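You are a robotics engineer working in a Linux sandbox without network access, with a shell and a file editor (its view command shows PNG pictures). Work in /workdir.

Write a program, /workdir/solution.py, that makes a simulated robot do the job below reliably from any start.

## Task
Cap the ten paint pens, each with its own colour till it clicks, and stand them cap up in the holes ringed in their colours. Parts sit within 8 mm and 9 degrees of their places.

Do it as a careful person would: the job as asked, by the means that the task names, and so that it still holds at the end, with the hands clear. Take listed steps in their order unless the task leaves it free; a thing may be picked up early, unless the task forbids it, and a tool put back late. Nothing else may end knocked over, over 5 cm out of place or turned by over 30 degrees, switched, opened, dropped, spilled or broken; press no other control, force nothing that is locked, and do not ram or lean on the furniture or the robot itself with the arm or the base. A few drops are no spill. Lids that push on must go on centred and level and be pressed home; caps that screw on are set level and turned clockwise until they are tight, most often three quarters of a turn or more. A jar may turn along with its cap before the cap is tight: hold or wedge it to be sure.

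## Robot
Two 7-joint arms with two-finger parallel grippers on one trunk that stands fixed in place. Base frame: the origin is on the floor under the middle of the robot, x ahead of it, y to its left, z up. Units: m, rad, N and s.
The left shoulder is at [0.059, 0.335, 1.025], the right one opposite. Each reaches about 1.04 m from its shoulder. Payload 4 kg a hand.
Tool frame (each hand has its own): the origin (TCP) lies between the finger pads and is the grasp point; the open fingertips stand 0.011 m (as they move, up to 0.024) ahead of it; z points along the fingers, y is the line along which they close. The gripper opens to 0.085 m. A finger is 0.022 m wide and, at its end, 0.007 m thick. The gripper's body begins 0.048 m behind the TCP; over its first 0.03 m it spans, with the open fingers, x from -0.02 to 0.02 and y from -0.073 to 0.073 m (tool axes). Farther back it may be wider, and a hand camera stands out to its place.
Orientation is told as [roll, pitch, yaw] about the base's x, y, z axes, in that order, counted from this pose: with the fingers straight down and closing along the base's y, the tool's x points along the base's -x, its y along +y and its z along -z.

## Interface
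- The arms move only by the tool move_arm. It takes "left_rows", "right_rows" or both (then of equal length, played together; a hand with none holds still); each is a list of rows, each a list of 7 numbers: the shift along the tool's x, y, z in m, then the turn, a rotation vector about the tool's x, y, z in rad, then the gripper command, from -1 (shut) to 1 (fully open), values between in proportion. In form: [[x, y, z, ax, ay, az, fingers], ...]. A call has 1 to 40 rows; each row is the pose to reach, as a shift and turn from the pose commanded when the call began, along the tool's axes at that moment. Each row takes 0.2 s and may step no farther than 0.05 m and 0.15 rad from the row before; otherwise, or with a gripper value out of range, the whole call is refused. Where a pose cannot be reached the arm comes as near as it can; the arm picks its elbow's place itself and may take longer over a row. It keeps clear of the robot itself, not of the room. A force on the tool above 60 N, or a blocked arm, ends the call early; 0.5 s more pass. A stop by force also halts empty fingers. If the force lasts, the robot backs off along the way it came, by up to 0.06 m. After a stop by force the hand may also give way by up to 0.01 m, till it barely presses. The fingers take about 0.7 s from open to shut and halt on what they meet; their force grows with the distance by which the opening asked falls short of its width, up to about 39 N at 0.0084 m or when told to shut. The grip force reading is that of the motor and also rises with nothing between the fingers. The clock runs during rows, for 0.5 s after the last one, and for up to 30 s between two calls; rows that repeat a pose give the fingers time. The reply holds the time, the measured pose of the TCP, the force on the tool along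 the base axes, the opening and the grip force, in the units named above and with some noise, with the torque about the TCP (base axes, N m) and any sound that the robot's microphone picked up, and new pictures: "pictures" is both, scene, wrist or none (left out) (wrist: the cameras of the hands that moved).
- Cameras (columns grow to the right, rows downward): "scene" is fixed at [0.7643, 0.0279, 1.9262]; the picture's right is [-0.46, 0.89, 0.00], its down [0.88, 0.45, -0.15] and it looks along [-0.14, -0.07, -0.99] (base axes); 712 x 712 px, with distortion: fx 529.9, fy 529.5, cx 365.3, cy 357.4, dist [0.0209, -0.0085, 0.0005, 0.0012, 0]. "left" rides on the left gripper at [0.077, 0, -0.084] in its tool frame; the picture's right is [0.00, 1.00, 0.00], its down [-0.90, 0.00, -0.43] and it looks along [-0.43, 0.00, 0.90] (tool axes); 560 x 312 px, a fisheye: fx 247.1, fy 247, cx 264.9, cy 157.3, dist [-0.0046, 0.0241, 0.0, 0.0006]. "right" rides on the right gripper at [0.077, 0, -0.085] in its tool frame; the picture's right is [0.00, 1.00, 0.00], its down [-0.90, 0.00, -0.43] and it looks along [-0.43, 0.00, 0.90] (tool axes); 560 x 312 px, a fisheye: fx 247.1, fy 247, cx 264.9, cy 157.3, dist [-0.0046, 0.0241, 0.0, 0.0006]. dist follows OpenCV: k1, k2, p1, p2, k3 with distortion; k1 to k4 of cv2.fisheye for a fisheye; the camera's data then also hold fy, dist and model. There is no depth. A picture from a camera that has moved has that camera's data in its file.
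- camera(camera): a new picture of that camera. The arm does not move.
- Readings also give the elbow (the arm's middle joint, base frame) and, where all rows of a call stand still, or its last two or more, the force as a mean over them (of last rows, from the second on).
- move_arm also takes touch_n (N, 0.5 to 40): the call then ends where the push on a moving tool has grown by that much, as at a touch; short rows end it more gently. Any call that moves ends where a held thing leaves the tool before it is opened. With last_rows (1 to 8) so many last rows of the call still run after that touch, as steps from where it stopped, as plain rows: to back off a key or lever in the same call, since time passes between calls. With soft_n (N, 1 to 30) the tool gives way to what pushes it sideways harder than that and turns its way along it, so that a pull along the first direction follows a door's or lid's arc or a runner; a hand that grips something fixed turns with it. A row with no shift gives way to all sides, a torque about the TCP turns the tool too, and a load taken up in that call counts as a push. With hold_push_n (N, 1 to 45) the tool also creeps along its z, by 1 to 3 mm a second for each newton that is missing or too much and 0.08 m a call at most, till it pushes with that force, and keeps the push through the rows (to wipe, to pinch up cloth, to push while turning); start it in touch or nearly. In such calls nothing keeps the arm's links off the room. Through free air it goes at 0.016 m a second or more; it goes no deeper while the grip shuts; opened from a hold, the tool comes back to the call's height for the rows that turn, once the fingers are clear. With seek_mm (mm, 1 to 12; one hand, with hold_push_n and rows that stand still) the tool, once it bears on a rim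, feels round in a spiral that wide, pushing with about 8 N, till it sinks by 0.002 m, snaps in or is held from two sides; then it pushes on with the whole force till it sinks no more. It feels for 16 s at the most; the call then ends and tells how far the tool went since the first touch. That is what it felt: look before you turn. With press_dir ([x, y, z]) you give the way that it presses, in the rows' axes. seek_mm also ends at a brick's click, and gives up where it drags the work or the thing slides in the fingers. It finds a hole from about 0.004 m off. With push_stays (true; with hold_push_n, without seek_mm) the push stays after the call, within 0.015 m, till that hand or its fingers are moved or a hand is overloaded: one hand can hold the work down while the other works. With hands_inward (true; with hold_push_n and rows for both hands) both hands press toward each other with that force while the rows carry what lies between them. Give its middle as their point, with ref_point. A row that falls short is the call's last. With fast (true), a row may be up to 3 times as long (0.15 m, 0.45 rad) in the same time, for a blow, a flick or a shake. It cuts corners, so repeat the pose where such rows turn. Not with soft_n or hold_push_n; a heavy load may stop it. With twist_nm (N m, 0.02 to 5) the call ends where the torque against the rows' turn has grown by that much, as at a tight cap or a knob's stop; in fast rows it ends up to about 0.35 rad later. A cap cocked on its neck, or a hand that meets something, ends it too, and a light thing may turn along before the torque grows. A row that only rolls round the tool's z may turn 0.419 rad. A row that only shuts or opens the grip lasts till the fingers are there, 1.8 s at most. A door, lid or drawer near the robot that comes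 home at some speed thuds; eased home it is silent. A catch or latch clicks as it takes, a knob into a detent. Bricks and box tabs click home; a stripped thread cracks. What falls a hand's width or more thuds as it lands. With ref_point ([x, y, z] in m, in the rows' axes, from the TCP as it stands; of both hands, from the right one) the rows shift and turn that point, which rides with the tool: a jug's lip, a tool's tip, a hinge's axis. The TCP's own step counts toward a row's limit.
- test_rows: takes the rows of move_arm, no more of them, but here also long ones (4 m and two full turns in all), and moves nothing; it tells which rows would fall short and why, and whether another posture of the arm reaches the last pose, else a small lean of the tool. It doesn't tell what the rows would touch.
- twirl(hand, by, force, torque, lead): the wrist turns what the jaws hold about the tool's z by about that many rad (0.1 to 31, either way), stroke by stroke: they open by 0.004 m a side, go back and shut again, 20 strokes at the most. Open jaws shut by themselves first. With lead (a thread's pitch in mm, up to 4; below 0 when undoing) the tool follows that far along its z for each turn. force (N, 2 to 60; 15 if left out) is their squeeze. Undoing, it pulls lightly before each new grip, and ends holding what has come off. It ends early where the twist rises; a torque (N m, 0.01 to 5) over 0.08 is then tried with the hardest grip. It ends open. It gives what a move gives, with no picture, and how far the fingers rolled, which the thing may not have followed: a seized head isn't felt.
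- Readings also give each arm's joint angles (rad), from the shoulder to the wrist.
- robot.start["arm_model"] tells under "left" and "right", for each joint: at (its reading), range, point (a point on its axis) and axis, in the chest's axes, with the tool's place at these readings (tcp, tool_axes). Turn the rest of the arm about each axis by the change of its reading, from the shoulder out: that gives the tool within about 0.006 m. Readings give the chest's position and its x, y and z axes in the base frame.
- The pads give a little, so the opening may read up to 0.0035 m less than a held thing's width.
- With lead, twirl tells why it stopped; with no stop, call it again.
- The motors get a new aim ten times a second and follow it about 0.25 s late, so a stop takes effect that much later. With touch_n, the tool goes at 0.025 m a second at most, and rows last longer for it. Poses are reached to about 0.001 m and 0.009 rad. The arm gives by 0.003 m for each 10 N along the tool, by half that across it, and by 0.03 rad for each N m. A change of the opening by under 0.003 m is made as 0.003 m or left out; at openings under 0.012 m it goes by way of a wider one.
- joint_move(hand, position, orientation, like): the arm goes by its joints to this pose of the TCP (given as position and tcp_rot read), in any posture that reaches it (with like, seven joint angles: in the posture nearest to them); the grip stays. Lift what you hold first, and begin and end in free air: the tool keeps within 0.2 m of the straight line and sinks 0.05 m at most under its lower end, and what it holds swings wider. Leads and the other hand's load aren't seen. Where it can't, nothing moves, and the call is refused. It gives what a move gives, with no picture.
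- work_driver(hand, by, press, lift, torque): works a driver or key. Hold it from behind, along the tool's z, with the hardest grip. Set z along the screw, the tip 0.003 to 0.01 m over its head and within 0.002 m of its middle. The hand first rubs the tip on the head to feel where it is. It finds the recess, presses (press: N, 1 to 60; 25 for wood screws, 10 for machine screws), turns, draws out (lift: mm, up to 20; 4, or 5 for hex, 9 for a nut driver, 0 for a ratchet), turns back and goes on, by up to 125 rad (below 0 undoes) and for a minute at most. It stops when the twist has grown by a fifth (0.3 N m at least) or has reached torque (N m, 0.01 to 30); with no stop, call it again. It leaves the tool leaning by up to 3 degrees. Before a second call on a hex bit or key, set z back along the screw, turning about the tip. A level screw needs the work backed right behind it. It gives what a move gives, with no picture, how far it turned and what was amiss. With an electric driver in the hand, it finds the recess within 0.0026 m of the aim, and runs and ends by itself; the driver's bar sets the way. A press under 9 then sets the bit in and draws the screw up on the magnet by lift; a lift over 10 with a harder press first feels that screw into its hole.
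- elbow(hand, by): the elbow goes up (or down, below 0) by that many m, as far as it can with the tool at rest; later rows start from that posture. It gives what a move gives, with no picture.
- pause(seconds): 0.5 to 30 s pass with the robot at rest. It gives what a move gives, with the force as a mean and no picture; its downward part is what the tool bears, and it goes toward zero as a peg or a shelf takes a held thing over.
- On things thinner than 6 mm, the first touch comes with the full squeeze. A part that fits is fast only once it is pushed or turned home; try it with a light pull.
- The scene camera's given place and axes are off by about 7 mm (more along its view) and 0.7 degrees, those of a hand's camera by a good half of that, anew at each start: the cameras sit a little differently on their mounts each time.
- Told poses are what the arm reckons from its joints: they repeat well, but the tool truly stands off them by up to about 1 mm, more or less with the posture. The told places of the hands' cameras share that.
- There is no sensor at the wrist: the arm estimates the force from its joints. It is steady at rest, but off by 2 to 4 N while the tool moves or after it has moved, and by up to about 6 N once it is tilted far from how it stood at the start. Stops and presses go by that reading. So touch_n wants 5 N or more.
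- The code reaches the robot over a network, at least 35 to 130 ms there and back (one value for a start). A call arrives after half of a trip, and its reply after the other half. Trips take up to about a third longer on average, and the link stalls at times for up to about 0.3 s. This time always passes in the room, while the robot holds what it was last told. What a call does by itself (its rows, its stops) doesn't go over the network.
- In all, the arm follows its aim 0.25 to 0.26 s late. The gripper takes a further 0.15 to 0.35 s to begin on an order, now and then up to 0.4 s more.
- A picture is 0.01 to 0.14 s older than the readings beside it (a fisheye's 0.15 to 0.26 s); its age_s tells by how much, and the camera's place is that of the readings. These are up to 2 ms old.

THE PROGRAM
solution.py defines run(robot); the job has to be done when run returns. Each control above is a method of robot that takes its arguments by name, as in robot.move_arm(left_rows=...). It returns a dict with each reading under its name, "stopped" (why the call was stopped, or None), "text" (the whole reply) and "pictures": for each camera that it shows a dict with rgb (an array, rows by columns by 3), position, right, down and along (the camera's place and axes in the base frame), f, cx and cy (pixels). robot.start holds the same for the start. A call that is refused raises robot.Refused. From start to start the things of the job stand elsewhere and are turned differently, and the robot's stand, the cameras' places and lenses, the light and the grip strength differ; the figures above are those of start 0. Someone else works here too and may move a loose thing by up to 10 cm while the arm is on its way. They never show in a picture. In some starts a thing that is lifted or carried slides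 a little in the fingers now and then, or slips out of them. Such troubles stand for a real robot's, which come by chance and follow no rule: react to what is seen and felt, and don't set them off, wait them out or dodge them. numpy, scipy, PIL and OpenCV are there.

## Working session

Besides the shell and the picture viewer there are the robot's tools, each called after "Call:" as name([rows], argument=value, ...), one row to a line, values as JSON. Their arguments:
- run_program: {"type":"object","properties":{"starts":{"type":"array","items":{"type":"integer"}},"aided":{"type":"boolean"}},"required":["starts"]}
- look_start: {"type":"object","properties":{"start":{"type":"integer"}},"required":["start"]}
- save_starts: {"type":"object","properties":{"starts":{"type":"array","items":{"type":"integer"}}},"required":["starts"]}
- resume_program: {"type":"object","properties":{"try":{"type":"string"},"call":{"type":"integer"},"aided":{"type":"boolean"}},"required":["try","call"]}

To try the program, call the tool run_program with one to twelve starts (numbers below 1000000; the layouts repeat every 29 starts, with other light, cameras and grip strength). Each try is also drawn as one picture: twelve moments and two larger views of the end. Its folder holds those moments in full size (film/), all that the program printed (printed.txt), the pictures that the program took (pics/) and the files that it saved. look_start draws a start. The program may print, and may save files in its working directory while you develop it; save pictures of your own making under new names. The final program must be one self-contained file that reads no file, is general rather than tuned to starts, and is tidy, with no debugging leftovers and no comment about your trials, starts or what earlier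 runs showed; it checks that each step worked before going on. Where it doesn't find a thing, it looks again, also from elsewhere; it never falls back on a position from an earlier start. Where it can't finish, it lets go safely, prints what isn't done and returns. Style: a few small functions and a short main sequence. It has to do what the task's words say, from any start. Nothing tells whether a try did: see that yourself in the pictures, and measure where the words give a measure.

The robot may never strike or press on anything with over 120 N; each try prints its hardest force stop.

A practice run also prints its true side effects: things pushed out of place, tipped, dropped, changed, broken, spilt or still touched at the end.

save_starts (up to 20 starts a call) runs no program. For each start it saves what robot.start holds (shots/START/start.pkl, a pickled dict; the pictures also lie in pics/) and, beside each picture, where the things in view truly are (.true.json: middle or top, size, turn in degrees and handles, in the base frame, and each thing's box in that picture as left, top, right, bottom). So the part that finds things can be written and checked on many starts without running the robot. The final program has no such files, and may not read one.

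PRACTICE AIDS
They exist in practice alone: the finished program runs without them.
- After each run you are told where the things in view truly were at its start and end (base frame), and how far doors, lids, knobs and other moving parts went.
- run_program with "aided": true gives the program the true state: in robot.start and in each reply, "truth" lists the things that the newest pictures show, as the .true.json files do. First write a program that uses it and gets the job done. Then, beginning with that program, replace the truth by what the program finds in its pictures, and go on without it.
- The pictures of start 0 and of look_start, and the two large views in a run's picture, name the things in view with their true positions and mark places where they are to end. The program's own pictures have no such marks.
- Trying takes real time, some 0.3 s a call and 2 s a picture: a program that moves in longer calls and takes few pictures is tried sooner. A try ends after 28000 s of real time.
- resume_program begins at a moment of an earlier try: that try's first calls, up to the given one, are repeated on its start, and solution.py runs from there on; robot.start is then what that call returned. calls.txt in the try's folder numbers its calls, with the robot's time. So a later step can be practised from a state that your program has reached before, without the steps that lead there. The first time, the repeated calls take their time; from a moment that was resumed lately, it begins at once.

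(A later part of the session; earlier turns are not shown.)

```bash
cd /workdir && cat src/a_geo.py src/b_see.py src/c_hand.py
```

```text
"""Caps ten paint pens and stands each in the hole ringed in its colour.

A pose is a 4x4 matrix in the base frame. A pen's x axis points to its nib, a cap's to its closed end.
"""
import contextlib
import copy
import itertools
from dataclasses import dataclass, replace

import cv2
import numpy as np
from numpy.linalg import inv, norm
from scipy.optimize import least_squares
from scipy.spatial.transform import Rotation

TABLE_Z, TRAY_FLOOR, RACK_HEIGHT, STAND_HEIGHT, HOLE_DEPTH = 0.760, 0.006, 0.021, 0.042, 0.032
PEN_R, PEN_HALF, CAP_R, CAP_HALF, CAP_SEAT = 0.0075, 0.064, 0.0085, 0.020, 0.0507
TRAY_HALF, STAND_HALF = np.array([0.090, 0.130]), np.array([0.128, 0.047])
PEGS = [(-0.064, 0.068), (0, 0.068), (0.064, 0.068), (-0.032, 0.1035), (0.032, 0.1035)]
UPPER_ARM, FOREARM, WRIST = 0.421, 0.314, 0.310
CAMERA = np.array([0.077, 0, -0.084])
SAFE_Z, REST_JOINTS = 1.05, (0, 0.6, 0, 0.8, 0, 1.7, 0)

PAINTS = {'red': (175, 38, 46), 'orange': (205, 75, 44), 'yellow': (200, 162, 24), 'green': (56, 132, 42),
          'teal': (32, 125, 100), 'blue': (40, 70, 142), 'purple': (66, 41, 86), 'pink': (190, 74, 95),
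          'brown': (76, 49, 41), 'black': (40, 40, 40)}
GROUNDS = {'cloth': (46, 48, 57), 'wood': (150, 122, 86), 'pale wood': (160, 140, 115), 'dark wood': (75, 55, 34),
           'mat': (100, 152, 112), 'white': (190, 185, 176)}
SHEENS = [('black', (32, 26, 19)), ('brown', (46, 28, 20)), ('brown', (88, 70, 67))]  # mirroring wood or a lamp
HOLES = {colour: np.array([0.046 * (i % 5) - (0.0805 if i < 5 else 0.1035), 0.023 if i < 5 else -0.023, 0])
         for i, colour in enumerate(PAINTS)}

rng = np.random.default_rng(0)


# ---------------------------------------------------------------- geometry

def place(shift=(0, 0, 0), turn=(0, 0, 0)):
    """Poses (one or many) from shifts and rotation vectors."""
    shift, turn = np.broadcast_arrays(np.asarray(shift, float), np.asarray(turn, float))
    pose = np.tile(np.eye(4), shift.shape[:-1] + (1, 1))
    pose[..., :3, :3], pose[..., :3, 3] = Rotation.from_rotvec(turn.copy()).as_matrix(), shift
    return pose


def shift(x=0.0, y=0.0, z=0.0):
    return place(np.stack(np.broadcast_arrays(x, y, z), -1))


def turn(axis, degrees):
    return place(turn=np.radians(degrees)[..., None] * np.eye(3)['xyz'.index(axis)])


def steps(pose):
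    """The shift and rotation vector of poses, side by side."""
    return np.concatenate([pose[..., :3, 3], Rotation.from_matrix(pose[..., :3, :3]).as_rotvec()], -1)


def offset(pose, others, metres, radians):
    """How far other poses lie from a pose, in units of the given shift and turn."""
    return norm(steps(inv(pose) @ others) / np.repeat((metres, radians), 3), axis=-1)


def apply(pose, points):
    return points @ np.swapaxes(pose[..., :3, :3], -1, -2) + pose[..., None, :3, 3]


def unit(v):
    return v / (norm(v, axis=-1, keepdims=True) + 1e-12)


def corners(low, high):
    return np.array(list(itertools.product(*zip(low, high))))


def rod(*rings):
    """Points round a body on the x axis, given as (x, radius) pairs."""
    angle = np.linspace(0, 2 * np.pi, 24, endpoint=False)
    return np.vstack([np.c_[np.full(24, x), r * np.cos(angle), r * np.sin(angle)] for x, r in rings])


def beads(start, end, radius):
    """A row of balls (x, y, z, radius) from start to end."""
    count = int(norm(np.subtract(end, start)) / max(0.6 * radius, 0.003)) + 2
    return np.c_[np.linspace(start, end, count), np.full(count, radius)]


def border(half, z, radius):
    x, y = half - radius
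    loop = [(x, y, z), (x, -y, z), (-x, -y, z), (-x, y, z), (x, y, z)]
    return np.vstack([beads(a, b, radius) for a, b in zip(loop, loop[1:])])


@dataclass(eq=False)
class Thing:
    kind: str
    colour: str = ''
    pose: np.ndarray = None
    misses: tuple = ()

    def __str__(self):
        return ' '.join(filter(None, ('the', self.colour, self.kind)))

    def parts(self):
        """Convex pieces of the thing: the colours that each shows, and points that span it."""
        paint, white = (self.colour,), ('white',)
        barrel, cap = rod((-PEN_HALF, PEN_R), (0.032, PEN_R)), rod((-CAP_HALF, CAP_R), (CAP_HALF, CAP_R))
        if self.kind == 'cap':
            return [(paint, cap)]
        if self.kind == 'pen':
            return [(paint, barrel), (paint + white, barrel), (white, rod((0.032, 0.0066), (0.044, 0.0066), (0.055, 0.003))),
                    (paint, rod((0.055, 0.0025), (PEN_HALF, 0.001)))]
        if self.kind == 'capped pen':
            return [(paint, barrel), (paint + white, barrel), (paint, cap + (CAP_SEAT, 0, 0))]
        if self.kind == 'tray':
            return [(('wood', 'pale wood', 'dark wood'), corners((*-TRAY_HALF, 0), (*TRAY_HALF, 0.0095)))]
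        return [((colour,), rod((0, 0.0183))[:, ::-1] + at) for colour, at in HOLES.items()]

    def pieces(self):
        """Convex pieces that cover the thing where it is."""
        if self.kind == 'stand':
            return [apply(self.pose, corners((*-STAND_HALF, -STAND_HEIGHT), (*STAND_HALF, 0)))]
        return [apply(self.pose, points) for _, points in self.parts()]

    def balls(self):
        """Balls that fill the thing where it is."""
        if self.kind == 'cap':
            balls = beads((-0.0135, 0, 0), (0.0135, 0, 0), CAP_R)
        elif self.kind == 'tray':
            outward = np.sign(self.pose[1, 3])
            pegs = [beads((x, y * outward, 0.008), (x, y * outward, 0.0175), 0.0045) for x, y in PEGS]
            racks = [beads((x, -0.12 * outward, 0.016), (x, 0.038 * outward, 0.016), 0.003) for x in (-0.051, 0.019)]
            balls = np.vstack([border(TRAY_HALF, 0.008, 0.002), *pegs, *racks])
        elif self.kind == 'stand':
            balls = np.vstack([border(STAND_HALF + 0.002, -0.007, 0.009), border(STAND_HALF + 0.002, -0.024, 0.009),
                               border(STAND_HALF, -0.021, 0.021), border(STAND_HALF - 0.015, -0.021, 0.021)])
        else:
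            balls = beads((-0.058, 0, 0), (0.054 if self.kind == 'pen' else 0.065, 0, 0), PEN_R)
        return np.c_[apply(self.pose, balls[:, :3]), balls[:, 3]]


# ---------------------------------------------------------------- seeing

def cloth_tint(tone):
    """How the tint of each pixel differs from the table cloth's, and whether it is about as dark."""
    tint = cv2.blur(tone, (5, 5)) - np.log(np.add(GROUNDS['cloth'], 12, dtype=np.float32))
    shade = tint.mean(-1, keepdims=True)
    return tint - shade, np.abs(shade[..., 0]) < 0.55


def white_balance(rgb):
    """Gains that give the table cloth its usual tint."""
    tint, dark = cloth_tint(np.log(rgb.astype(np.float32) + 12))
    cast = np.zeros(3)
    for reach in (0.10, 0.065, 0.04, 0.04):
        near = tint[dark & (norm(tint - cast, axis=-1) < reach)]
        cast = near.mean(0) if len(near) else cast
    return np.exp(-1.25 * cast).astype(np.float32)


def even_light(tone):
    """Takes out the slow drift of tint across a picture, as the cloth shows it."""
    tint, dark = cloth_tint(tone)
    cast = 0
    for reach in (0.07, 0.04):
        cloth = (dark & (norm(tint - cast, axis=-1) < reach)).astype(np.float32)
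        cast = cv2.blur(tint * cloth[..., None], (71, 71)) / (cv2.blur(cloth, (71, 71))[..., None] + 0.02)
    return tone - cast


def colour_shares(tone):
    """For each known colour, how likely each pixel is to show it, allowing for shade, gloss and grain."""
    odds = dict.fromkeys([*PAINTS, *GROUNDS], 0)
    for name, rgb in [*PAINTS.items(), *GROUNDS.items(), *SHEENS]:
        gloss = 8 if name in PAINTS else 0
        mean = np.add(rgb, 12.0 + gloss)
        shade, shine = 0.33 * np.array(rgb) / mean, (3 + 1.5 * gloss) / mean
        spread = np.outer(shade, shade) + np.outer(shine, shine) + np.diag((1.5 / mean) ** 2 + 0.028 ** 2)
        whiten = np.linalg.cholesky(inv(spread)).astype(np.float32)
        miss = (((tone - np.log(mean).astype(np.float32)) @ whiten) ** 2).sum(-1)
        odds[name] += np.linalg.det(whiten) * (1 if name in PAINTS else 2) * (1 + miss / 8) ** -5.5
    total = sum(odds.values()) + 0.15
    shares = {name: (value / total).astype(np.float32) for name, value in odds.items()}
    sides = shares['cloth'], 1 - shares['cloth'] - shares['black'] - shares['brown']
    for name in ('black', 'brown'):  # the blurred edge between cloth and anything brighter looks like these
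        shares[name] *= 1 - np.minimum(*(cv2.dilate(side, np.ones((5, 5))) for side in sides))
    return shares


def outline(points, eye, spacing):
    """Evenly spaced points on a convex piece's outline as seen from eye, with their outward normals."""
    middle = points.mean(0)
    ahead = unit(middle - eye)
    across = np.linalg.svd(ahead[None])[2][1:]
    flat = (points - eye) @ across.T / ((points - eye) @ ahead)[:, None] * norm(middle - eye)
    hull = cv2.convexHull(flat.astype(np.float32) * 1000, returnPoints=False)[:, 0]
    hull = np.r_[hull, hull[0]]
    way = np.r_[0, np.cumsum(norm(np.diff(flat[hull], axis=0), axis=1))]
    stops = np.linspace(0, way[-1], int(np.clip(way[-1] / spacing, 10, 90)), endpoint=False)
    edge = np.column_stack([np.interp(stops, way, axis) for axis in points[hull].T])
    normal = unit(np.cross(np.roll(edge, -1, 0) - np.roll(edge, 1, 0), edge - eye))
    return edge, normal * np.sign((normal * (edge - middle)).sum())


class View:
    """One picture from a hand's fisheye camera. depth tells how far one can see at each pixel, given the blockers."""

    def __init__(self, picture, hand, blockers=()):
        self.picture, self.hand = picture, hand
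        self.told = place(picture['position'])
        self.told[:3, :3] = np.column_stack([picture[axis] for axis in ('right', 'down', 'along')])
        self.rgb = cv2.GaussianBlur(picture['rgb'].astype(np.float32), (0, 0), 0.6) * hand.gain
        self.shares = colour_shares(even_light(np.log(self.rgb + 12)))
        rows, columns = np.indices(self.rgb.shape[:2])
        self.depth = np.float32(9) * (np.hypot(columns - picture['cx'], rows - picture['cy']) < 1.1 * picture['f'])
        for points in blockers:
            covered = self.cover([points])
            self.depth[covered] = self.depth[covered].clip(max=self.distance(points.mean(0)) - 0.015)

    @property
    def pose(self):
        return self.told @ self.hand.mount

    def pixels(self, points, pose=None):
        pic = self.picture
        local = apply(inv(self.pose if pose is None else pose), points)
        off_axis = norm(local[..., :2], axis=-1) + 1e-9
        angle = np.arctan2(off_axis, local[..., 2])
        bent = angle * np.polyval([*pic['dist'][::-1], 1], angle ** 2)
        return local[..., :2] * (bent / off_axis)[..., None] * (pic['f'], pic['fy']) + (pic['cx'], pic['cy'])

    def distance(self, points):
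        return norm(points - self.pose[:3, 3], axis=-1)

    def sample(self, image, points, method=cv2.INTER_LINEAR):
        return cv2.remap(image, self.pixels(points).astype(np.float32), None, method)

    def shows(self, points):
        return self.sample(self.depth, points, cv2.INTER_NEAREST) > self.distance(points)

    def share(self, looks):
        """How likely each pixel is to show one of these colours, with thin glints filled in."""
        return cv2.morphologyEx(sum(self.shares[name] for name in looks), cv2.MORPH_CLOSE, np.ones((7, 7)))

    def cover(self, pieces, margin=0):
        """The pixels that convex pieces cover."""
        covered = np.zeros(self.depth.shape, np.uint8)
        for points in pieces:
            if apply(inv(self.pose), points)[:, 2].min() > 0.005:
                cv2.fillPoly(covered, [np.round(self.pixels(outline(points, self.pose[:3, 3], 0.002)[0])).astype(np.int32)], 1)
        return cv2.dilate(covered, None, iterations=margin) > 0

    def without(self, pieces, margin=0):
        """The same view with the pixels left out that convex pieces cover."""
        view = copy.copy(self)
        view.depth = self.depth * ~self.cover(pieces, margin)
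        return view


def maximise(merit, spread, rounds=10, count=100):
    """Cross-entropy search round zero; returns the best trial."""
    best, mean, scatter = np.zeros(len(spread)), np.zeros(len(spread)), np.eye(len(spread))
    for _ in range(rounds):
        trials = np.vstack([best, mean, rng.multivariate_normal(mean, scatter, count)])
        elite = trials[np.argsort(-merit(trials * spread))[:count // 7]]
        scatter = 0.2 * scatter + 0.4 * np.cov(elite.T) + 0.3 * (elite - mean).T @ (elite - mean) / len(elite)
        best, mean = elite[0], elite.mean(0)
    return best * spread


def grounds_round(looks):
    """The colours that surround a thing of these colours where it lies on the table."""
    return [name for name in GROUNDS if name not in (*looks, 'white')]


def marks_of(parts, pose, view, lying):
    """For each part in sight: layers to read, probes across its outline, their weight and whether it is all paint."""
    eye = (inv(pose) @ view.pose[:, 3])[:3]
    for looks, points in parts:
        edge, normal = outline(points, eye, 0.003)
        pixel = normal * norm(edge - eye, axis=1, keepdims=True) / view.picture['f']
        probes = edge + np.array([-3.0, -1.0, 1.0, 3.0, 6.0])[:, None, None] * pixel
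        seen = view.shows(apply(pose, probes[:4])).all(0)
        if seen.any():
            clutter = (1 - view.share(grounds_round(looks))) * (view.depth > 1) if lying else 0 * view.depth
            layers = np.dstack([np.where(view.depth > 0, view.share(looks), np.nan), clutter, np.sqrt(view.rgb)])
            yield view, layers, probes[:, seen], max(norm(eye), 0.2) ** -4, 'white' not in looks


def fit(parts, guess, views, spread, stiffness=0.005, lying=False):
    """Moves a thing from its guessed pose till its outlines meet the colour edges in the views.

    spread gives the expected error along and about the thing's axes. Returns the pose and the match, 0 to 1;
    a thing that is lying matches less amid clutter, and any thing less where little of it shows.
    """
    marks = [mark for view in views for mark in marks_of(parts, guess, view, lying)]
    if not marks:
        return guess, 0.0
    weights, painted = np.repeat([mark[3:] for mark in marks], [mark[2].shape[1] for mark in marks], 0).T
    weights = weights / max(weights.sum(), 20 * weights.max())

    def read(moves):
        poses = guess @ place(moves[:, :3], moves[:, 3:])
        found = [view.sample(layers, apply(poses, probes.reshape(-1, 3))).reshape(len(poses), 5, -1, 5) for view, layers, probes, *_ in marks]
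        deep, inner, outer, far, beyond = np.concatenate(found, 2).swapaxes(0, 1)
        wide, fine = np.nan_to_num((deep - far)[..., 0]), np.nan_to_num((inner - outer)[..., 0])
        sharp = np.tanh(norm((inner - outer)[..., 2:], axis=-1) / 5)
        return 0.6 * wide + 0.4 * fine + sharp * wide.clip(0), wide * (1 - 0.7 * beyond[..., 1])

    spread = np.asarray(spread, float) + 1e-9
    move = maximise(lambda m: read(m)[0] @ weights - stiffness * ((m / spread) ** 2).sum(1), spread)
    shown = read(move[None])[1][0] * weights
    whole, paint = shown.sum(), shown @ painted * weights.sum() / (weights @ painted + 1e-9)
    return guess @ place(move[:3], move[3:]), np.sqrt(max(whole, 0) * max(paint, 0))


def from_above(views, looks, xs, ys, height):
    """A map of how much a level plane shows these colours; the nearest views count most."""
    grid = np.stack(np.meshgrid(xs, ys, [height], indexing='ij'), -1)[:, :, 0]
    weights = [view.shows(grid) / view.distance(grid) ** 4 for view in views]
    return sum(w * view.sample(view.share(looks), grid) for view, w in zip(views, weights)) / (sum(weights) + 1)


def front_edge(views):
    """The x at which the table cloth begins."""
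    xs = np.arange(0.34, 0.72, 0.003)
    cloth = from_above(views, ('cloth',), xs, np.arange(-0.55, 0.55, 0.005), TABLE_Z).mean(1)
    return xs[8 + np.convolve(cloth, np.repeat((1, -1), 8), 'valid').argmax()]


def scan(parts, views, height, low, high, yaws, count=3, cell=0.003):
    """The likeliest level poses of a thing at this height, with its middle between low and high."""
    shapes = [(looks, *outline(points, np.array([0, 0, 10.0]), 0.009)) for looks, points in parts]
    pad = int(max(norm(edge, axis=1).max() for _, edge, _ in shapes) / cell) + 5
    xs, ys = (np.arange(a - pad * cell, b + pad * cell, cell) for a, b in zip(low, high))
    maps = {looks: [from_above(views, names, xs, ys, height) for names in (looks, grounds_round(looks))] for looks, _ in parts}
    rows, columns = len(xs) - 2 * pad, len(ys) - 2 * pad
    scores = np.zeros((len(yaws), rows, columns), np.float32)
    for (score, yaw), (looks, edge, normal) in itertools.product(zip(scores, yaws), shapes):
        for shown, offset in zip(maps[looks], (-0.004, 0.007)):
            for i, j, _ in np.round(apply(turn('z', yaw), edge + offset * normal) / cell).astype(int) + pad:
                score += shown[i:i + rows, j:j + columns]
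    poses = []
    for _ in range(count):
        k, i, j = np.unravel_index(scores.argmax(), scores.shape)
        poses.append(shift(xs[i + pad], ys[j + pad], height) @ turn('z', yaws[k]))
        scores[:, max(i - 8, 0):i + 9, max(j - 8, 0):j + 9] = -np.inf
    return poses


# ---------------------------------------------------------------- the arms

class Setback(Exception):
    """A step did not work out; what is known of the things is up to date, so it can be tried anew."""


def fingertip(width):
    return 0.0245 - 0.0135 * (width / 0.085) ** 2


def hand_boxes(width, inner=None):
    """Boxes (low, high) that make up the +y half of a hand; inner takes in what the pads sweep as they shut."""
    gap, tip = width / 2, fingertip(width)
    return np.array([[(-0.011, inner or gap, tip - 0.010), (0.011, gap + 0.007, tip)],
                     [(-0.011, inner or gap, tip - 0.042), (0.011, gap + 0.013, tip - 0.007)],
                     [(-0.018, gap, -0.048), (0.018, gap + 0.034, tip - 0.042)],
                     [(-0.020, -0.020, -0.100), (0.020, max(0.065, gap + 0.03), -0.045)],
                     [(-0.056, -0.020, -0.140), (0.040, 0.040, -0.080)],
                     [(0.040, -0.017, -0.125), (0.099, 0.018, -0.080)],
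                     [(-0.080, -0.020, -0.330), (0.046, 0.046, -0.140)]])


def clearance(poses, boxes, balls):
    """For each tool pose, the least gap between the boxes, mirrored in y, and balls given as x, y, z, radius."""
    local = apply(inv(poses), balls[:, :3]).astype(np.float32)
    x, y, z = local[..., 0], np.abs(local[..., 1]), local[..., 2]
    least = np.full(len(poses), 1.0)
    for low, high in boxes.astype(np.float32):
        dx, dy, dz = (np.maximum(a - v, v - b) for a, b, v in zip(low, high, (x, y, z)))
        gaps = np.sqrt(dx.clip(0) ** 2 + dy.clip(0) ** 2 + dz.clip(0) ** 2) + np.maximum(np.maximum(dx, dy), dz).clip(max=0)
        least = np.minimum(least, (gaps - balls[:, 3]).min(1, initial=1.0))
    return least


def box_corners(boxes):
    return [corners(*box) * (1, side, 1) for box in boxes for side in (1, -1)]


def over(value, limit, scale):
    return (np.maximum(value - limit, 0) / scale) ** 2


def aim(target, distance, heading=0, tilt=0, twist=0):
    """A tool pose that points at target, tilted from straight down toward heading, the camera on the far side."""
    return place(target) @ turn('z', heading) @ turn('y', -tilt) @ turn('x', 180) @ turn('z', twist) @ shift(z=-distance)


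class Hand:
    """One arm with its gripper and camera. hold is its load's pose in the tool frame; shunned are poses that led to a setback."""

    def __init__(self, name, start):
        self.name, self.side = name, 1 if name == 'left' else -1
        self.shoulder = start['chest position'] + np.array(start['arm_model'][name]['point'][1]) @ start['chest axes']
        self.gain = white_balance(start['pictures'][name]['rgb'])
        self.mount, self.opening, self.load, self.hold, self.shunned = np.eye(4), 0.03, None, None, []
        self.read(start)

    def read(self, reply):
        self.pose = place(reply[self.name + '_position'], Rotation.from_euler('xyz', reply[self.name + '_tcp_rot']).as_rotvec())
        self.pose = self.pose @ turn('y', 180)
        self.width, self.joints, self.elbow = (reply[f'{self.name}_{key}'] for key in ('grip_width', 'joint angles', 'elbow'))
        if self.load:
            self.load.pose = self.pose @ self.hold

    def take(self, thing, pose):
        """Notes that the fingers hold a thing in about this pose."""
        self.load, self.hold = thing, centred(inv(self.pose) @ pose)
        thing.pose = self.pose @ self.hold

    def posture(self, poses):
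        """With the elbow up: the stretch from shoulder to wrist, the wrist's bend, its downward share and its roll."""
        x, z = poses[..., :3, 0], poses[..., :3, 2]
        wrist = poses[..., :3, 3] - WRIST * z - self.shoulder
        stretch, outward = norm(wrist, axis=-1), unit(wrist * (1, 1, 0))
        at_wrist = np.arccos(((stretch ** 2 + FOREARM ** 2 - UPPER_ARM ** 2) / (2 * stretch * FOREARM)).clip(-1, 1))
        slope = np.arcsin(wrist[..., 2] / stretch) - at_wrist
        ahead = (z * outward).sum(-1)
        bend = np.arccos((ahead * np.cos(slope) + z[..., 2] * np.sin(slope)).clip(-1, 1))
        droop = ahead * np.sin(slope) - z[..., 2] * np.cos(slope)
        level = outward - (ahead / (1.001 - z[..., 2]))[..., None] * (z - (0, 0, 1))
        roll = np.arctan2((np.cross(level, x) * z).sum(-1), (level * x).sum(-1)) - 0.8 * np.cross(outward, z)[..., 2]
        return stretch, bend, droop, (roll * self.side + np.pi) % (2 * np.pi) - np.pi

    def strain(self, poses):
        """0 for easy poses, about 2 at the edge of the arm's range and far more beyond it."""
        stretch, bend, droop, roll = self.posture(poses)
        return (over(stretch, 0.66, 0.05) + over(stretch, 0.72, 0.003) + over(-stretch, -0.38, 0.05)
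                + over(bend, 1.5, 0.3) + over(bend, 1.85, 0.03) + over(-droop, -0.4, 0.2)
                + over(np.abs(roll), 1.2, 1.2) + over(np.abs(roll), 2.6, 0.08)
                + sum(3 * np.exp(-offset(pose, poses, 0.15, 0.4) ** 2) for pose in self.shunned))

    def elbow_sags(self):
        sideways = unit(np.cross(self.pose[:3, 3] - WRIST * self.pose[:3, 2] - self.shoulder, (0, 0, 1)))
        return abs((self.elbow - self.shoulder) @ sideways) > 0.1

    def raised(self, pose, height):
        """The pose lifted to a height, and drawn in where it would then be out of reach."""
        if height <= pose[2, 3]:
            return pose
        pose = shift(z=height - pose[2, 3]) @ pose
        wrist = pose[:3, 3] - WRIST * pose[:3, 2] - self.shoulder
        excess = norm(wrist[:2]) - np.sqrt(max(0.71 ** 2 - wrist[2] ** 2, 0))
        return place(-max(excess, 0) * unit(wrist * (1, 1, 0))) @ pose

    def legs(self, goals):
        """For each goal in turn, the poses a row apart that lead there, rolling the way the last joint can."""
        legs, last_joint = [], self.joints[6]
        for start, goal in zip([self.pose, *goals], goals):
            change = inv(start) @ goal
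            swing = unit(np.cross((0, 0, 1), change[:3, 2])) * np.arccos(change[2, 2].clip(-1, 1))
            twist = steps(place(turn=-swing) @ change)[5]
            if abs(twist) + norm(swing) > 0.3:
                wanted = (self.posture(goal)[3] - last_joint) * self.side
                twist += 2 * np.pi * np.round((wanted - twist) / (2 * np.pi))
            last_joint += twist * self.side
            count = int(max(norm(change[:3, 3]) / 0.048, np.hypot(norm(swing), twist) / 0.145)) + 1
            part = np.arange(1, count + 1)[:, None] / count
            legs.append(start @ place(part * change[:3, 3], part * swing) @ place(turn=part * (0, 0, twist)))
        return legs

    def boxes(self):
        return hand_boxes(max(self.width, self.opening))

    def pieces(self):
        return [apply(self.pose, points) for points in box_corners(hand_boxes(self.width))]

    def balls(self, pose=np.eye(4), loaded=False):
        """Balls along the edges of the hand, and through its load if asked, were the hand at this pose."""
        edges = [np.linspace(points[k], points[k + 1], 5) for points in box_corners(self.boxes()) for k in (0, 2, 4, 6)]
        balls = np.c_[apply(pose, np.vstack(edges)), np.full(5 * len(edges), 0.001)]
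        return np.vstack([balls, replace(self.load, pose=pose @ self.hold).balls()]) if loaded and self.load else balls


def in_step(routes):
    """The poses of each hand, row by row, such that all hands begin each leg of their routes together."""
    legs = {hand: hand.legs(goals) for hand, goals in routes.items()}
    counts = np.max([[len(leg) for leg in way] for way in legs.values()], 0)
    return {hand: np.concatenate([leg[np.arange(count).clip(max=len(leg) - 1)] for leg, count in zip(way, counts)])
            for hand, way in legs.items()}


def as_rows(hand, moves):
    """The argument that has a hand make these shifts and turns."""
    return {hand.name + '_rows': np.c_[moves, np.full(len(moves), hand.opening / 0.0425 - 1)].tolist()}


def unwrapped(moves):
    """The same moves, with rotation vectors that go on past half a turn instead of flipping."""
    moves = moves.copy()
    for last, vector in zip(moves[:, 3:], moves[1:, 3:]):
        vector[:] = min(vector, vector - 2 * np.pi * unit(vector), key=lambda option: norm(option - last))
    return moves


def crowding(routes):
    """0 where the hands and their loads keep well clear of each other along their routes."""
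    paths = in_step(routes)
    return sum(over(-clearance(inv(paths[a]) @ paths[b], b.boxes(), a.balls(loaded=True)), -0.03, 0.01).sum()
               for a, b in itertools.permutations(paths))


class Rig:
    """Both arms; every move keeps the hands' readings up to date."""

    def __init__(self, robot):
        self.robot = robot
        self.hands = [Hand(name, robot.start) for name in ('left', 'right')]

    def other(self, hand):
        return self.hands[hand is self.hands[0]]

    def holder(self, thing):
        return next((hand for hand in self.hands if hand.load is thing), None)

    def call(self, control, **arguments):
        try:
            reply = control(**arguments)
        except self.robot.Refused as refusal:
            raise Setback(f'a move was refused: {refusal}') from None
        for hand in self.hands:
            hand.read(reply)
        for hand in self.hands:
            if hand.load and hand.width < 0.009:
                lost, hand.load = hand.load, None
                lost.pose = None
                raise Setback(f'{lost} slipped from the {hand.name} hand')
        return reply

    def move(self, routes, settle=0, **options):
        """Moves each given hand through its list of poses, then rests for settle rows."""
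        paths = in_step(routes)
        length, origins = max(map(len, paths.values())) + settle, {hand: hand.pose for hand in routes}
        for first in range(0, length, 40):
            for hand, path in paths.items():
                poses = path[np.arange(first, min(first + 40, length)).clip(max=len(path) - 1)]
                options.update(as_rows(hand, steps(inv(origins[hand]) @ poses)))
                origins[hand] = poses[-1]
            reply = self.call(self.robot.move_arm, **options)
            if reply['stopped']:
                break
        return reply

    def go(self, routes, settle=2):
        """A move through free air, which has to arrive."""
        stopped = self.move(routes, settle)['stopped']
        for hand, route in routes.items():
            if stopped or offset(hand.pose, route[-1], 0.006, 0.05) > 1:
                hand.shunned.append(route[-1])
                raise Setback(f'the {hand.name} hand did not get to its goal ({stopped or "out of reach"})')

    def falling_short(self, routes):
        """The hands that could not follow their routes."""
        rows = {}
        for hand, path in in_step(routes).items():
            rows.update(as_rows(hand, unwrapped(steps(inv(hand.pose) @ path))[::-len(path) // 40][::-1]))
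        try:
            verdict = self.robot.test_rows(**rows)['text']
        except self.robot.Refused:  # too long a way to be tested
            return []
        return [hand for hand in routes if f'{hand.name} hand would fall short' in verdict]

    def lift_elbows(self):
        for hand in self.hands:
            if hand.elbow_sags():
                self.call(self.robot.elbow, hand=hand.name, by=0.3)

    def unwind(self):
        """Takes the arms by their joints into the posture of rest, where the robot finds a way; the tools stay."""
        for hand in self.hands:
            with contextlib.suppress(self.robot.Refused):
                hand.read(self.robot.joint_move(hand=hand.name, position=hand.pose[:3, 3].tolist(),
                                                orientation=[0, 0, np.pi], like=list(REST_JOINTS)))

    def fingers(self, hand, opening):
        hand.opening = opening
        self.move({hand: [hand.pose]})

    def pieces(self):
        return [piece for hand in self.hands for piece in hand.pieces()]

    def look(self, *hands):
        return [View(self.robot.camera(camera=hand.name)['pictures'][hand.name], hand, self.pieces()) for hand in hands]
```

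```bash
cd /workdir && cat src/d_table.py src/e_plan.py
```

```text
# ---------------------------------------------------------------- the table

class Table:
    """What is known of the things. A thing's pose is None while it is lost."""

    def __init__(self, edge):
        self.edge = edge
        self.stand, self.trays = Thing('stand'), [Thing('tray'), Thing('tray')]
        self.pens = {colour: Thing('pen', colour) for colour in PAINTS}
        self.caps = {colour: Thing('cap', colour) for colour in PAINTS}
        self.stood = []

    def things(self, but=()):
        every = [self.stand, *self.trays, *self.pens.values(), *self.caps.values()]
        return [thing for thing in every if thing.pose is not None and thing not in but]

    def balls(self, but=()):
        return np.vstack([np.zeros((0, 4))] + [thing.balls() for thing in self.things(but)])

    def floor(self, point):
        """The height of what lies under a point."""
        tops = [(tray, TRAY_HALF, TRAY_FLOOR) for tray in self.trays] + [(self.stand, STAND_HALF, STAND_HEIGHT)]
        return TABLE_Z + max([0] + [height for thing, half, height in tops if thing.pose is not None
                                    and (np.abs((inv(thing.pose) @ (*point[:3], 1))[:2]) < half).all()])

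    def resting(self, pose, height):
        """The pose moved up or down to this height over what lies under it."""
        return shift(z=self.floor(pose[:3, 3]) + height - pose[2, 3]) @ pose

    def settled(self, thing):
        """The pose that a thing takes when it is let go just over the table."""
        x, y, z = thing.pose[:3, 0]
        level = place(thing.pose[:3, 3]) @ turn('z', np.degrees(np.arctan2(y, x)))
        if abs(z) < 0.7:
            return self.resting(level, CAP_R)
        return self.resting(level, CAP_HALF if thing.kind == 'cap' else PEN_HALF) @ turn('y', -90 * np.sign(z))

    def seat(self, colour):
        """The pose of a pen that stands in its hole."""
        return self.stand.pose @ place(HOLES[colour]) @ shift(z=PEN_HALF - HOLE_DEPTH) @ turn('y', -90)

    def strip(self, margin=0.0):
        """The low and high corner of the stretch of cloth along the table's front where the work lies."""
        return np.array([self.edge - min(margin, 0.005), -0.62 - margin]), np.array([self.edge + 0.29 + margin, 0.62 + margin])

    def guesses(self, thing, views, low, high):
        """Poses between low and high in which the thing may rest."""
        if thing.kind == 'stand':
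            return scan(thing.parts(), views, TABLE_Z + STAND_HEIGHT, low, high, np.arange(0, 360, 4), 1)
        if thing.kind == 'tray':
            return scan(thing.parts(), views, TABLE_Z, low, high, np.arange(-40, 41, 4), 1)
        if thing.kind == 'cap':
            end = [((thing.colour,), rod((0, CAP_R))[:, ::-1])]
            return ([self.resting(pose, CAP_R) for pose in scan(thing.parts(), views, TABLE_Z + 0.011, low, high, np.arange(0, 180, 15), 4)]
                    + [self.resting(pose, CAP_HALF) @ turn('y', -90) for pose in scan(end, views, TABLE_Z + 0.036, low, high, [0], 3)])
        return [self.resting(pose, RACK_HEIGHT - TRAY_FLOOR if self.floor(pose[:3, 3]) == TABLE_Z + TRAY_FLOOR else CAP_R)
                for pose in scan(thing.parts(), views, TABLE_Z + 0.018, low, high, np.arange(0, 360, 6), 3)]

    def unhidden(self, thing, views):
        """The views without what might be mistaken for the thing."""
        hiders = [self.pens[colour] for colour in self.stood]
        if thing.kind != 'stand':
            hiders += [self.stand, self.pens[thing.colour]] if thing.kind == 'cap' else [self.stand]
        pieces = [piece for other in hiders if other.pose is not None for piece in other.pieces()]
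        return [view.without(pieces, 1) for view in views]

    def put(self, thing, pose):
        thing.pose = pose
        if thing is self.stand and pose is not None:
            for colour in self.stood:
                self.pens[colour].pose = self.seat(colour)

    def lose(self, thing, reason):
        """Notes that a thing is not where it was thought to be."""
        thing.misses, thing.pose = (*thing.misses, thing.pose[:2, 3]), None
        return Setback(f'{thing} {reason}')

    def doubt(self, thing, pose):
        """What speaks against a find at this pose: clutter begins behind the strip, and a miss may have been there."""
        return 0.12 * (pose[0, 3] > self.strip()[1][0]) + 0.08 * sum(norm(pose[:2, 3] - miss) < 0.02 for miss in thing.misses)

    def find(self, thing, views, low, high):
        """Looks for a thing between low and high; sets its pose, or None."""
        views = self.unhidden(thing, views)
        guesses = [(guess, 0) for guess in self.guesses(thing, views, low, high)] + [(thing.pose, 0.08)] * (thing.pose is not None)
        found = [(*slide(thing, guess, views, 0.004), bonus) for guess, bonus in guesses]
        pose = max(found, key=lambda find: find[1] + find[2] - 2 * self.doubt(thing, find[0]))[0]
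        pose, match = slide(thing, pose, views, 0.0015)
        if thing.colour:
            propped = fit(thing.parts(), pose, views, (0.003, 0.003, 0.008, 0, 0.1, 0.03), lying=True)
            if propped[1] > match + 0.1:
                pose, match = propped
        thing.match = match; thing.last = pose
        self.put(thing, pose if match - self.doubt(thing, pose) > 0.42 else None)

    def recheck(self, thing, views):
        """Confirms and refines a thing's pose from close by."""
        views = self.unhidden(thing, views)
        pose, match = slide(thing, slide(thing, thing.pose, views, 0.004)[0], views, 0.0015)
        thing.match = match
        if match - self.doubt(thing, pose) < 0.3:
            raise self.lose(thing, 'is not where it was')
        self.put(thing, pose)

    def refresh(self, thing, views, but):
        """Brings a thing and its neighbours up to date."""
        for other in self.things(but=[thing, *but]):
            gap = norm(other.balls()[:, :3] - thing.pose[:3, 3], axis=1).min()
            if other.kind in ('cap', 'tray') and gap < 0.05:
                pose, match = slide(other, other.pose, views, 0.0015)
                other.pose = pose if match > 0.5 else other.pose
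            elif other is self.stand and gap < 0.15:
                other.match = slide(other, other.pose, self.unhidden(other, views), 0.002)[1]
                if other.match < 0.15 and sum(view.shows(apply(other.pose, np.array([list(HOLES.values())]))).sum() for view in views) > 3:
                    raise self.lose(other, 'has been moved')
        self.recheck(thing, views)

    def find_all(self, views, but=(), margin=0.0):
        self.find(self.stand, views, *self.strip())
        for tray, side in zip(self.trays, (1, -1)):
            self.find(tray, views, (self.edge + 0.04, 0.3 * side - 0.25), (self.edge + 0.27, 0.3 * side + 0.25))
        for thing in [*self.pens.values(), *self.caps.values()]:
            if thing not in but and thing.colour not in self.stood:
                self.find(thing, views, *self.strip(margin if thing.pose is None else 0))


def slide(thing, guess, views, error):
    """Fits a thing that rests on a level surface, where it can only shift and swivel."""
    up, size = np.abs(guess[2, :3]) > 0.7, {'cap': 0.03, 'stand': 0.2, 'tray': 0.2}.get(thing.kind, 0.1)
    return fit(thing.parts(), guess, views, np.r_[error * ~up, error / size * up * (0, 1, 1)], 0.002, lying=True)


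def fit_held(hand, views):
    """Fits a hand's load, which most likely sits as it did, but may have slid or swivelled between the pads.

    Returns its pose and the match.
    """
    load, pads = hand.load, hand.pose @ shift(z=TIP - 0.01)
    parts, points = load.parts(), np.vstack([points for _, points in load.parts()])
    best = fit(parts, load.pose, views, (0.0015, 0.0005, 0.0015, 0, 0.025, 0.005), 0.01)
    for angle, depth in itertools.product((0, -10, 10, -22, 22, -36, 36), (0, -0.012, 0.012)):
        if (abs(angle) <= 10 and not depth) or best[1] < 0.4:
            guess = pads @ shift(z=depth) @ turn('y', angle) @ inv(pads) @ load.pose
            pose, _ = fit(parts, guess, views, (0.005, 0.0003, 0.005, 0, 0.06, 0.003))
            pose, match = fit(parts, pose, views, (0.001, 0.0005, 0.001, 0, 0.02, 0.005))
            slid = norm(apply(pose - load.pose, points), axis=1).mean()
            best = max(best, (pose, match - min(8 * slid, 0.06)), key=lambda found: found[1])
    return best


def ring_sightings(view, stand):
    """Where the view shows the middles of the stand's rings: pairs of a place on the stand and a pixel."""
    guess = scan(stand.parts(), [view], stand.pose[2, 3], stand.pose[:2, 3] - 0.03, stand.pose[:2, 3] + 0.03,
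                 np.degrees(steps(stand.pose)[5]) + np.arange(-4, 5, 2), 1)[0]
    pose = fit(stand.parts(), guess, [view], (0.003, 0.003, 0.003, 0.01, 0.01, 0.02))[0]
    for (looks, points), hole in zip(stand.parts(), HOLES.values()):
        if view.shows(apply(pose, (points - hole) * 1.3 + hole)[None]).all():
            ring, match = fit([(looks, points - hole)], pose @ place(hole), [view], (0.001, 0.001, 0, 0, 0, 0))
            if match > 0.5:
                yield hole, view.pixels(ring[None, :3, 3])[0]


def solve_mounts(hands, views, stand):
    """Corrects where the cameras sit on the hands, so that all views agree on the stand; tells whether they do."""
    sightings = [(view, *map(np.array, zip(*seen))) for view in views if (seen := list(ring_sightings(view, stand)))]
    if any(sum(len(holes) for view, holes, _ in sightings if view.hand is hand) < 12 for hand in hands):
        return False
    level = place((*stand.pose[:2, 3], TABLE_Z + STAND_HEIGHT), (0, 0, steps(stand.pose)[5]))
    expected = np.array([(1, 1, 0.0015, 0.01, 0.01, 1)] + [(0.004,) * 3 + (0.007,) * 3] * 2).ravel()

    def misses(x):
        moved, *mounts = place(*np.split(x.reshape(3, 6), 2, axis=1))
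        return np.concatenate([(view.pixels(apply(level @ moved, holes), view.told @ mounts[hands.index(view.hand)]) - pixels).ravel()
                               for view, holes, pixels in sightings] + [0.5 * x / expected])

    best = least_squares(misses, np.zeros(18), x_scale=0.01, loss='soft_l1', f_scale=0.5)
    solve_mounts.last=best,sightings,level
    if best.fun[:-18].std() > 0.8:
        return False
    moved, hands[0].mount, hands[1].mount = place(*np.split(best.x.reshape(3, 6), 2, axis=1))
    stand.pose = level @ moved
    return True


# ---------------------------------------------------------------- planning

HOVER, APART, TIP = 0.07, 0.075, fingertip(0.016)


def hold_at(station, deep, lean):
    """A rod's pose in the tool frame: gripped at station along it, the fingertips deep past its axis.

    At lean 0 its x axis points to the camera's side, at 90 into the hand.
    """
    return shift(z=TIP - deep) @ turn('y', lean) @ shift(x=-station)


def holds_across(*stations):
    return [hold_at(station, 0.009, lean) for station in stations for lean in (0, 180)]


def lean_of(hold):
    return np.degrees(np.arctan2(-hold[2, 0], hold[0, 0]))


def centred(hold):
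    """The nearest pose that shut fingers allow."""
    return shift(x=hold[0, 3], z=hold[2, 3]) @ (turn('y', lean_of(hold)) if abs(hold[1, 0]) < 0.7 else turn('z', 90))


def cheapest(plans):
    return min(plans, key=lambda plan: plan[0])


def tightness(gap):
    return over(-gap, -0.004, 0.0025) + over(-gap, 0, 0.001)


def plan_grip(hand, pose, radius, hold, spread, flip, balls, floor):
    """Varies a hold (station, deep, lean, roll) on a rod at pose for the most room round the fingers.

    Returns the cost, the tool pose and the opening.
    """
    boxes = hand_boxes(2 * radius + 0.0035, radius)
    tips = np.vstack(box_corners(boxes[:4]))

    def tools(changes):
        station, deep, lean, roll = (hold + changes).T
        return pose @ turn('x', roll) @ inv(hold_at(station, deep, lean)) @ turn('z', flip)

    def cost(changes):
        poses, aside, deeper = tools(changes), np.abs(changes[:, 0]), changes[:, 1]
        return (tightness(clearance(poses, boxes, balls)) + tightness(apply(poses, tips)[..., 2].min(1) - floor + 0.002)
                + over(-deeper, 0, 0.004) + over(-hold[1] - deeper, 0.002, 0.001) + over(deeper, 0, 0.003)
                + over(aside, 0, 0.014) + over(aside, 1.8 * spread[0], 0.002)
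                + over(np.arccos(-poses[:, 2, 2].clip(-1, 1)), 0, 0.8)
                + hand.strain(poses @ shift(z=-HOVER)) + over(hand.posture(poses)[0], 0.715, 0.003)
                + 0.1 * norm(steps(inv(hand.pose) @ poses)[:, 3:], axis=1))

    best = maximise(lambda changes: -cost(changes), np.array(spread), 9, 140)[None]
    spare = clearance(tools(best), boxes, balls)[0] - 0.003
    return cost(best)[0], tools(best)[0], 2 * radius + 0.0035 + np.clip(spare, 0, 0.006)


def plan_pick(hand, thing, table, station):
    """The best grip on an upright or lying rod; a cap with no room at its sides is taken by its two ends."""
    middle, (x, y, z) = thing.pose[:3, 3], thing.pose[:3, 0]
    balls = table.balls(but=[thing])
    distance = norm(balls[:, :3] - middle, axis=1)
    balls = balls[(distance < 0.075) | ((distance < 0.25) & (balls[:, 2] + balls[:, 3] > TABLE_Z + 0.035))]
    room = balls, table.floor(middle)
    if abs(z) > 0.7:
        return cheapest(plan_grip(hand, place(middle) @ turn('y', -90), CAP_R, (0.008, 0.008, 90, roll), (0.003, 0.002, 15, 35), 0, *room)
                        for roll in (0, 90, 180, 270))
    pose = place(middle) @ turn('z', np.degrees(np.arctan2(y, x))) @ turn('y', -np.degrees(np.arcsin(z)))
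    hold = station, 0.0055 if thing.kind == 'cap' else 0.009, 0, 180
    best = cheapest(plan_grip(hand, pose, CAP_R, hold, (0.01, 0.003, 15, 12), flip, *room) for flip in (0, 180))
    if thing.kind == 'cap' and best[0] > 1:
        cost, *endwise = cheapest(plan_grip(hand, pose @ turn('z', 90), CAP_HALF + 0.001, (0, 0.008, 0, 180), (0.004, 0.003, 15, 0), flip, *room)
                                  for flip in (0, 180))
        best = cheapest([best, (cost + 0.3, *endwise)])
    return best


def beside(holder_pose, pose):
    """A place for the second hand from which it can come straight in to pose."""
    return place(APART * (holder_pose[:3, 2] - pose[:3, 2])) @ pose


def hidden(points):
    """How far points in a hand's tool frame lie behind its fingers or outside its camera's picture."""
    x, y, z = np.moveaxis(points - CAMERA, -1, 0)
    up, side = x / z.clip(0.01), np.abs(y) / z.clip(0.01)
    return (over(-up, 0.55 + 0.3 * side.clip(max=0.7), 0.2) + over(up, 0.12, 0.1) + over(side, 1.3, 0.2)).mean(-1)


def plan_show(holder, second, grip):
    """Where the second hand waits beside its grip so that each camera sees the other's load, all in the pen's frame."""
    first = inv(holder.hold)
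    along, ahead, away = np.array(list(itertools.product(np.linspace(-0.12, 0.06, 10), (0, 0.035, 0.07), (0, 0.025, 0.05)))).T
    poses = place(away[:, None] * first[:3, 2]) @ beside(first, grip) @ shift(x=along, z=ahead)
    cost = (hidden(apply(inv(poses), np.linspace((-0.05, 0, 0), (0.07, 0, 0), 5))) + np.abs(along) + 3 * ahead + 5 * away
            + over(-clearance(poses, second.boxes(), holder.balls(first, loaded=True)), -0.035, 0.01))
    if second.load:
        cost += 2 * hidden(apply(inv(first) @ poses @ second.hold, rod((-CAP_HALF, 0), (CAP_HALF, 0))))
    return cost.min(), poses[cost.argmin()]


def plan_meeting(holder, second, holds, centre):
    """Places holder's pen in the air for the second hand to have it in one of holds.

    Returns the pen's pose, and in its frame the second hand's waiting pose, its roll about the pen and the hold.
    """
    options = list(itertools.product(range(0, 360, 30), holds))
    grips = np.array([turn('x', roll) @ inv(hold) for roll, hold in options])
    first = inv(holder.hold)
    gaps = clearance(grips, second.boxes(), holder.balls(first))
    between = np.degrees(np.arccos((grips[:, :3, 1] @ first[:3, 1]).clip(-1, 1)))
    awkward = tightness(gaps - 0.003) + ((between - 90) / 40) ** 2
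    heading, rise, spin = np.array(list(itertools.product(range(0, 360, 20), range(-45, 61, 15), range(0, 360, 20)))).T
    pens = place(centre) @ turn('z', heading) @ turn('y', -rise) @ turn('x', spin) @ shift(x=-0.02)

    def cost(hand, poses):
        lowest = apply(poses, np.vstack(box_corners(hand_boxes(0.03)[4:])))[..., 2].min(-1)
        return (hand.strain(poses) + over(poses[:, 2, 2], -0.6, 0.4) + over(hand.side * poses[:, 1, 2], -0.4, 0.3)
                + over(-lowest, -0.96, 0.02))

    own = cost(holder, pens @ first) + (rise / 90) ** 2
    pens, own = pens[np.argsort(own)[:250]], np.sort(own)[:250]
    plans = []
    for k in np.argsort(awkward)[:24]:
        unseen, show = plan_show(holder, second, grips[k])
        waiting = np.maximum(cost(second, pens @ show), cost(second, pens @ beside(first, grips[k])))
        total = own + awkward[k] + unseen + waiting + cost(second, pens @ grips[k])
        plans.append((total.min(), pens[total.argmin()], show, *options[k]))
    plan_meeting.last=min(plan[0] for plan in plans)
    return cheapest(plans)[1:]


def plan_standing(hand, hold, table, colour):
    """The cost and tool pose of the easiest way to stand a pen that is held so."""
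    yaw, short = np.array(list(itertools.product(range(0, 360, 10), (0, 0.007, 0.014)))).T
    poses = table.seat(colour) @ turn('x', yaw) @ shift(x=short) @ inv(hold)
    balls = np.vstack([table.stand.balls()] + [table.pens[other].balls() for other in table.stood])
    cost = (hand.strain(poses) + hand.strain(shift(z=0.145 - short) @ poses) + 60 * short
            + tightness(clearance(poses, hand_boxes(0.026), balls) - 0.002)
            + over(np.arccos(-poses[:, 2, 2].clip(-1, 1)), 0, 0.9) + over(poses[:, 2, 2], -0.5, 0.05))
    return cost.min(), poses[cost.argmin()]


def plan_watch(watcher, hole, worker, pose):
    """A pose from which to see a pen go into its hole, clear of the hand at pose that brings it."""
    heading, tilt = np.array(list(itertools.product(range(20, 130, 10), (45, 55)))).T
    poses = aim(hole + (0, 0, 0.04), 0.21, -watcher.side * heading, tilt)
    gaps = clearance(poses, hand_boxes(0.03), np.vstack([worker.balls(shift(z=z) @ pose) for z in (0, 0.07, 0.145)]))
    sideways = np.abs(unit(poses[:, :2, 2]) @ pose[:2, 1])
    return poses[np.argmin(watcher.strain(poses) + over(-gaps, -0.07, 0.02) + over(-sideways, -1, 0.5))]


def plan_lift(hand, goal, table):
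    """A hand's pose and its goal, both lifted just enough for it to pass over what stands on the table."""
    standing = np.array([table.pens[colour].pose[:2, 3] for colour in table.stood]).reshape(-1, 2)
    for height in (0, 0.88, 0.94, 1.0, SAFE_Z):
        start, end = hand.raised(hand.pose, height), hand.raised(goal, height)
        points = apply(np.vstack([start[None], hand.legs([start, end])[1]]), hand.balls(loaded=True)[:, :3]).reshape(-1, 3)
        near = (norm(points[:, None, :2] - standing, axis=2) < 0.06).any(1)
        if (points[:, 2] > TABLE_Z + np.where(near, 0.175, 0.055)).all():
            break
    return start, end


def plan_routes(goals, table):
    """Routes for both hands that keep them off the table's things and off each other, the best first."""
    lifts = {hand: plan_lift(hand, goal, table) for hand, goal in goals.items()}
    plans = [{hand: [*lifts[hand], goal] for hand, goal in goals.items()}]
    for apart in (0.06, 0.12, 0.2):
        plans.append({})
        for hand, goal in goals.items():
            start, end = (hand.raised(pose, SAFE_Z) for pose in (hand.pose, goal))
            plans[-1][hand] = [start, *(shift(y=apart * hand.side) @ pose for pose in (start, end)), end, goal]
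    costs = [2 * k + crowding(routes) for k, routes in enumerate(plans)]
    return [plans[k] for k in np.argsort(costs) if costs[k] < min(costs) + 7]


def plan_laying(hand, table):
    """The tool pose that sets the hand's load down on a free patch of cloth."""
    low, high = table.strip(-0.08)
    x, y = np.array(list(itertools.product(np.linspace(low[0], high[0], 8), np.linspace(low[1], high[1], 50)))).T
    lean, spots = lean_of(hand.hold), np.c_[x, y, np.full(len(x), TABLE_Z)]
    poses = aim(spots, 0, -20 * hand.side) @ turn('y', np.round(lean / 90) * 90 - lean) @ place(-hand.hold[:3, 3])
    lowest = apply(poses @ hand.hold, np.vstack([points for _, points in hand.load.parts()]))[..., 2].min(1)
    poses = shift(z=TABLE_Z + 0.001 - lowest) @ poses
    balls = table.balls(but=[hand.load])
    room = (norm(spots[:, None, :2] - balls[:, :2], axis=2) - np.where(balls[:, 2] > TABLE_Z + 0.06, 0.06, 0)).min(1, initial=1)
    cost = (over(-room, -0.05 if hand.load.kind == 'cap' else -0.09, 0.005) + hand.strain(poses @ shift(z=-HOVER))
            + 5 * norm(spots - hand.pose[:3, 3], axis=1) + [100 * (table.floor(spot) > TABLE_Z) for spot in spots])
    return poses[cost.argmin()]
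```

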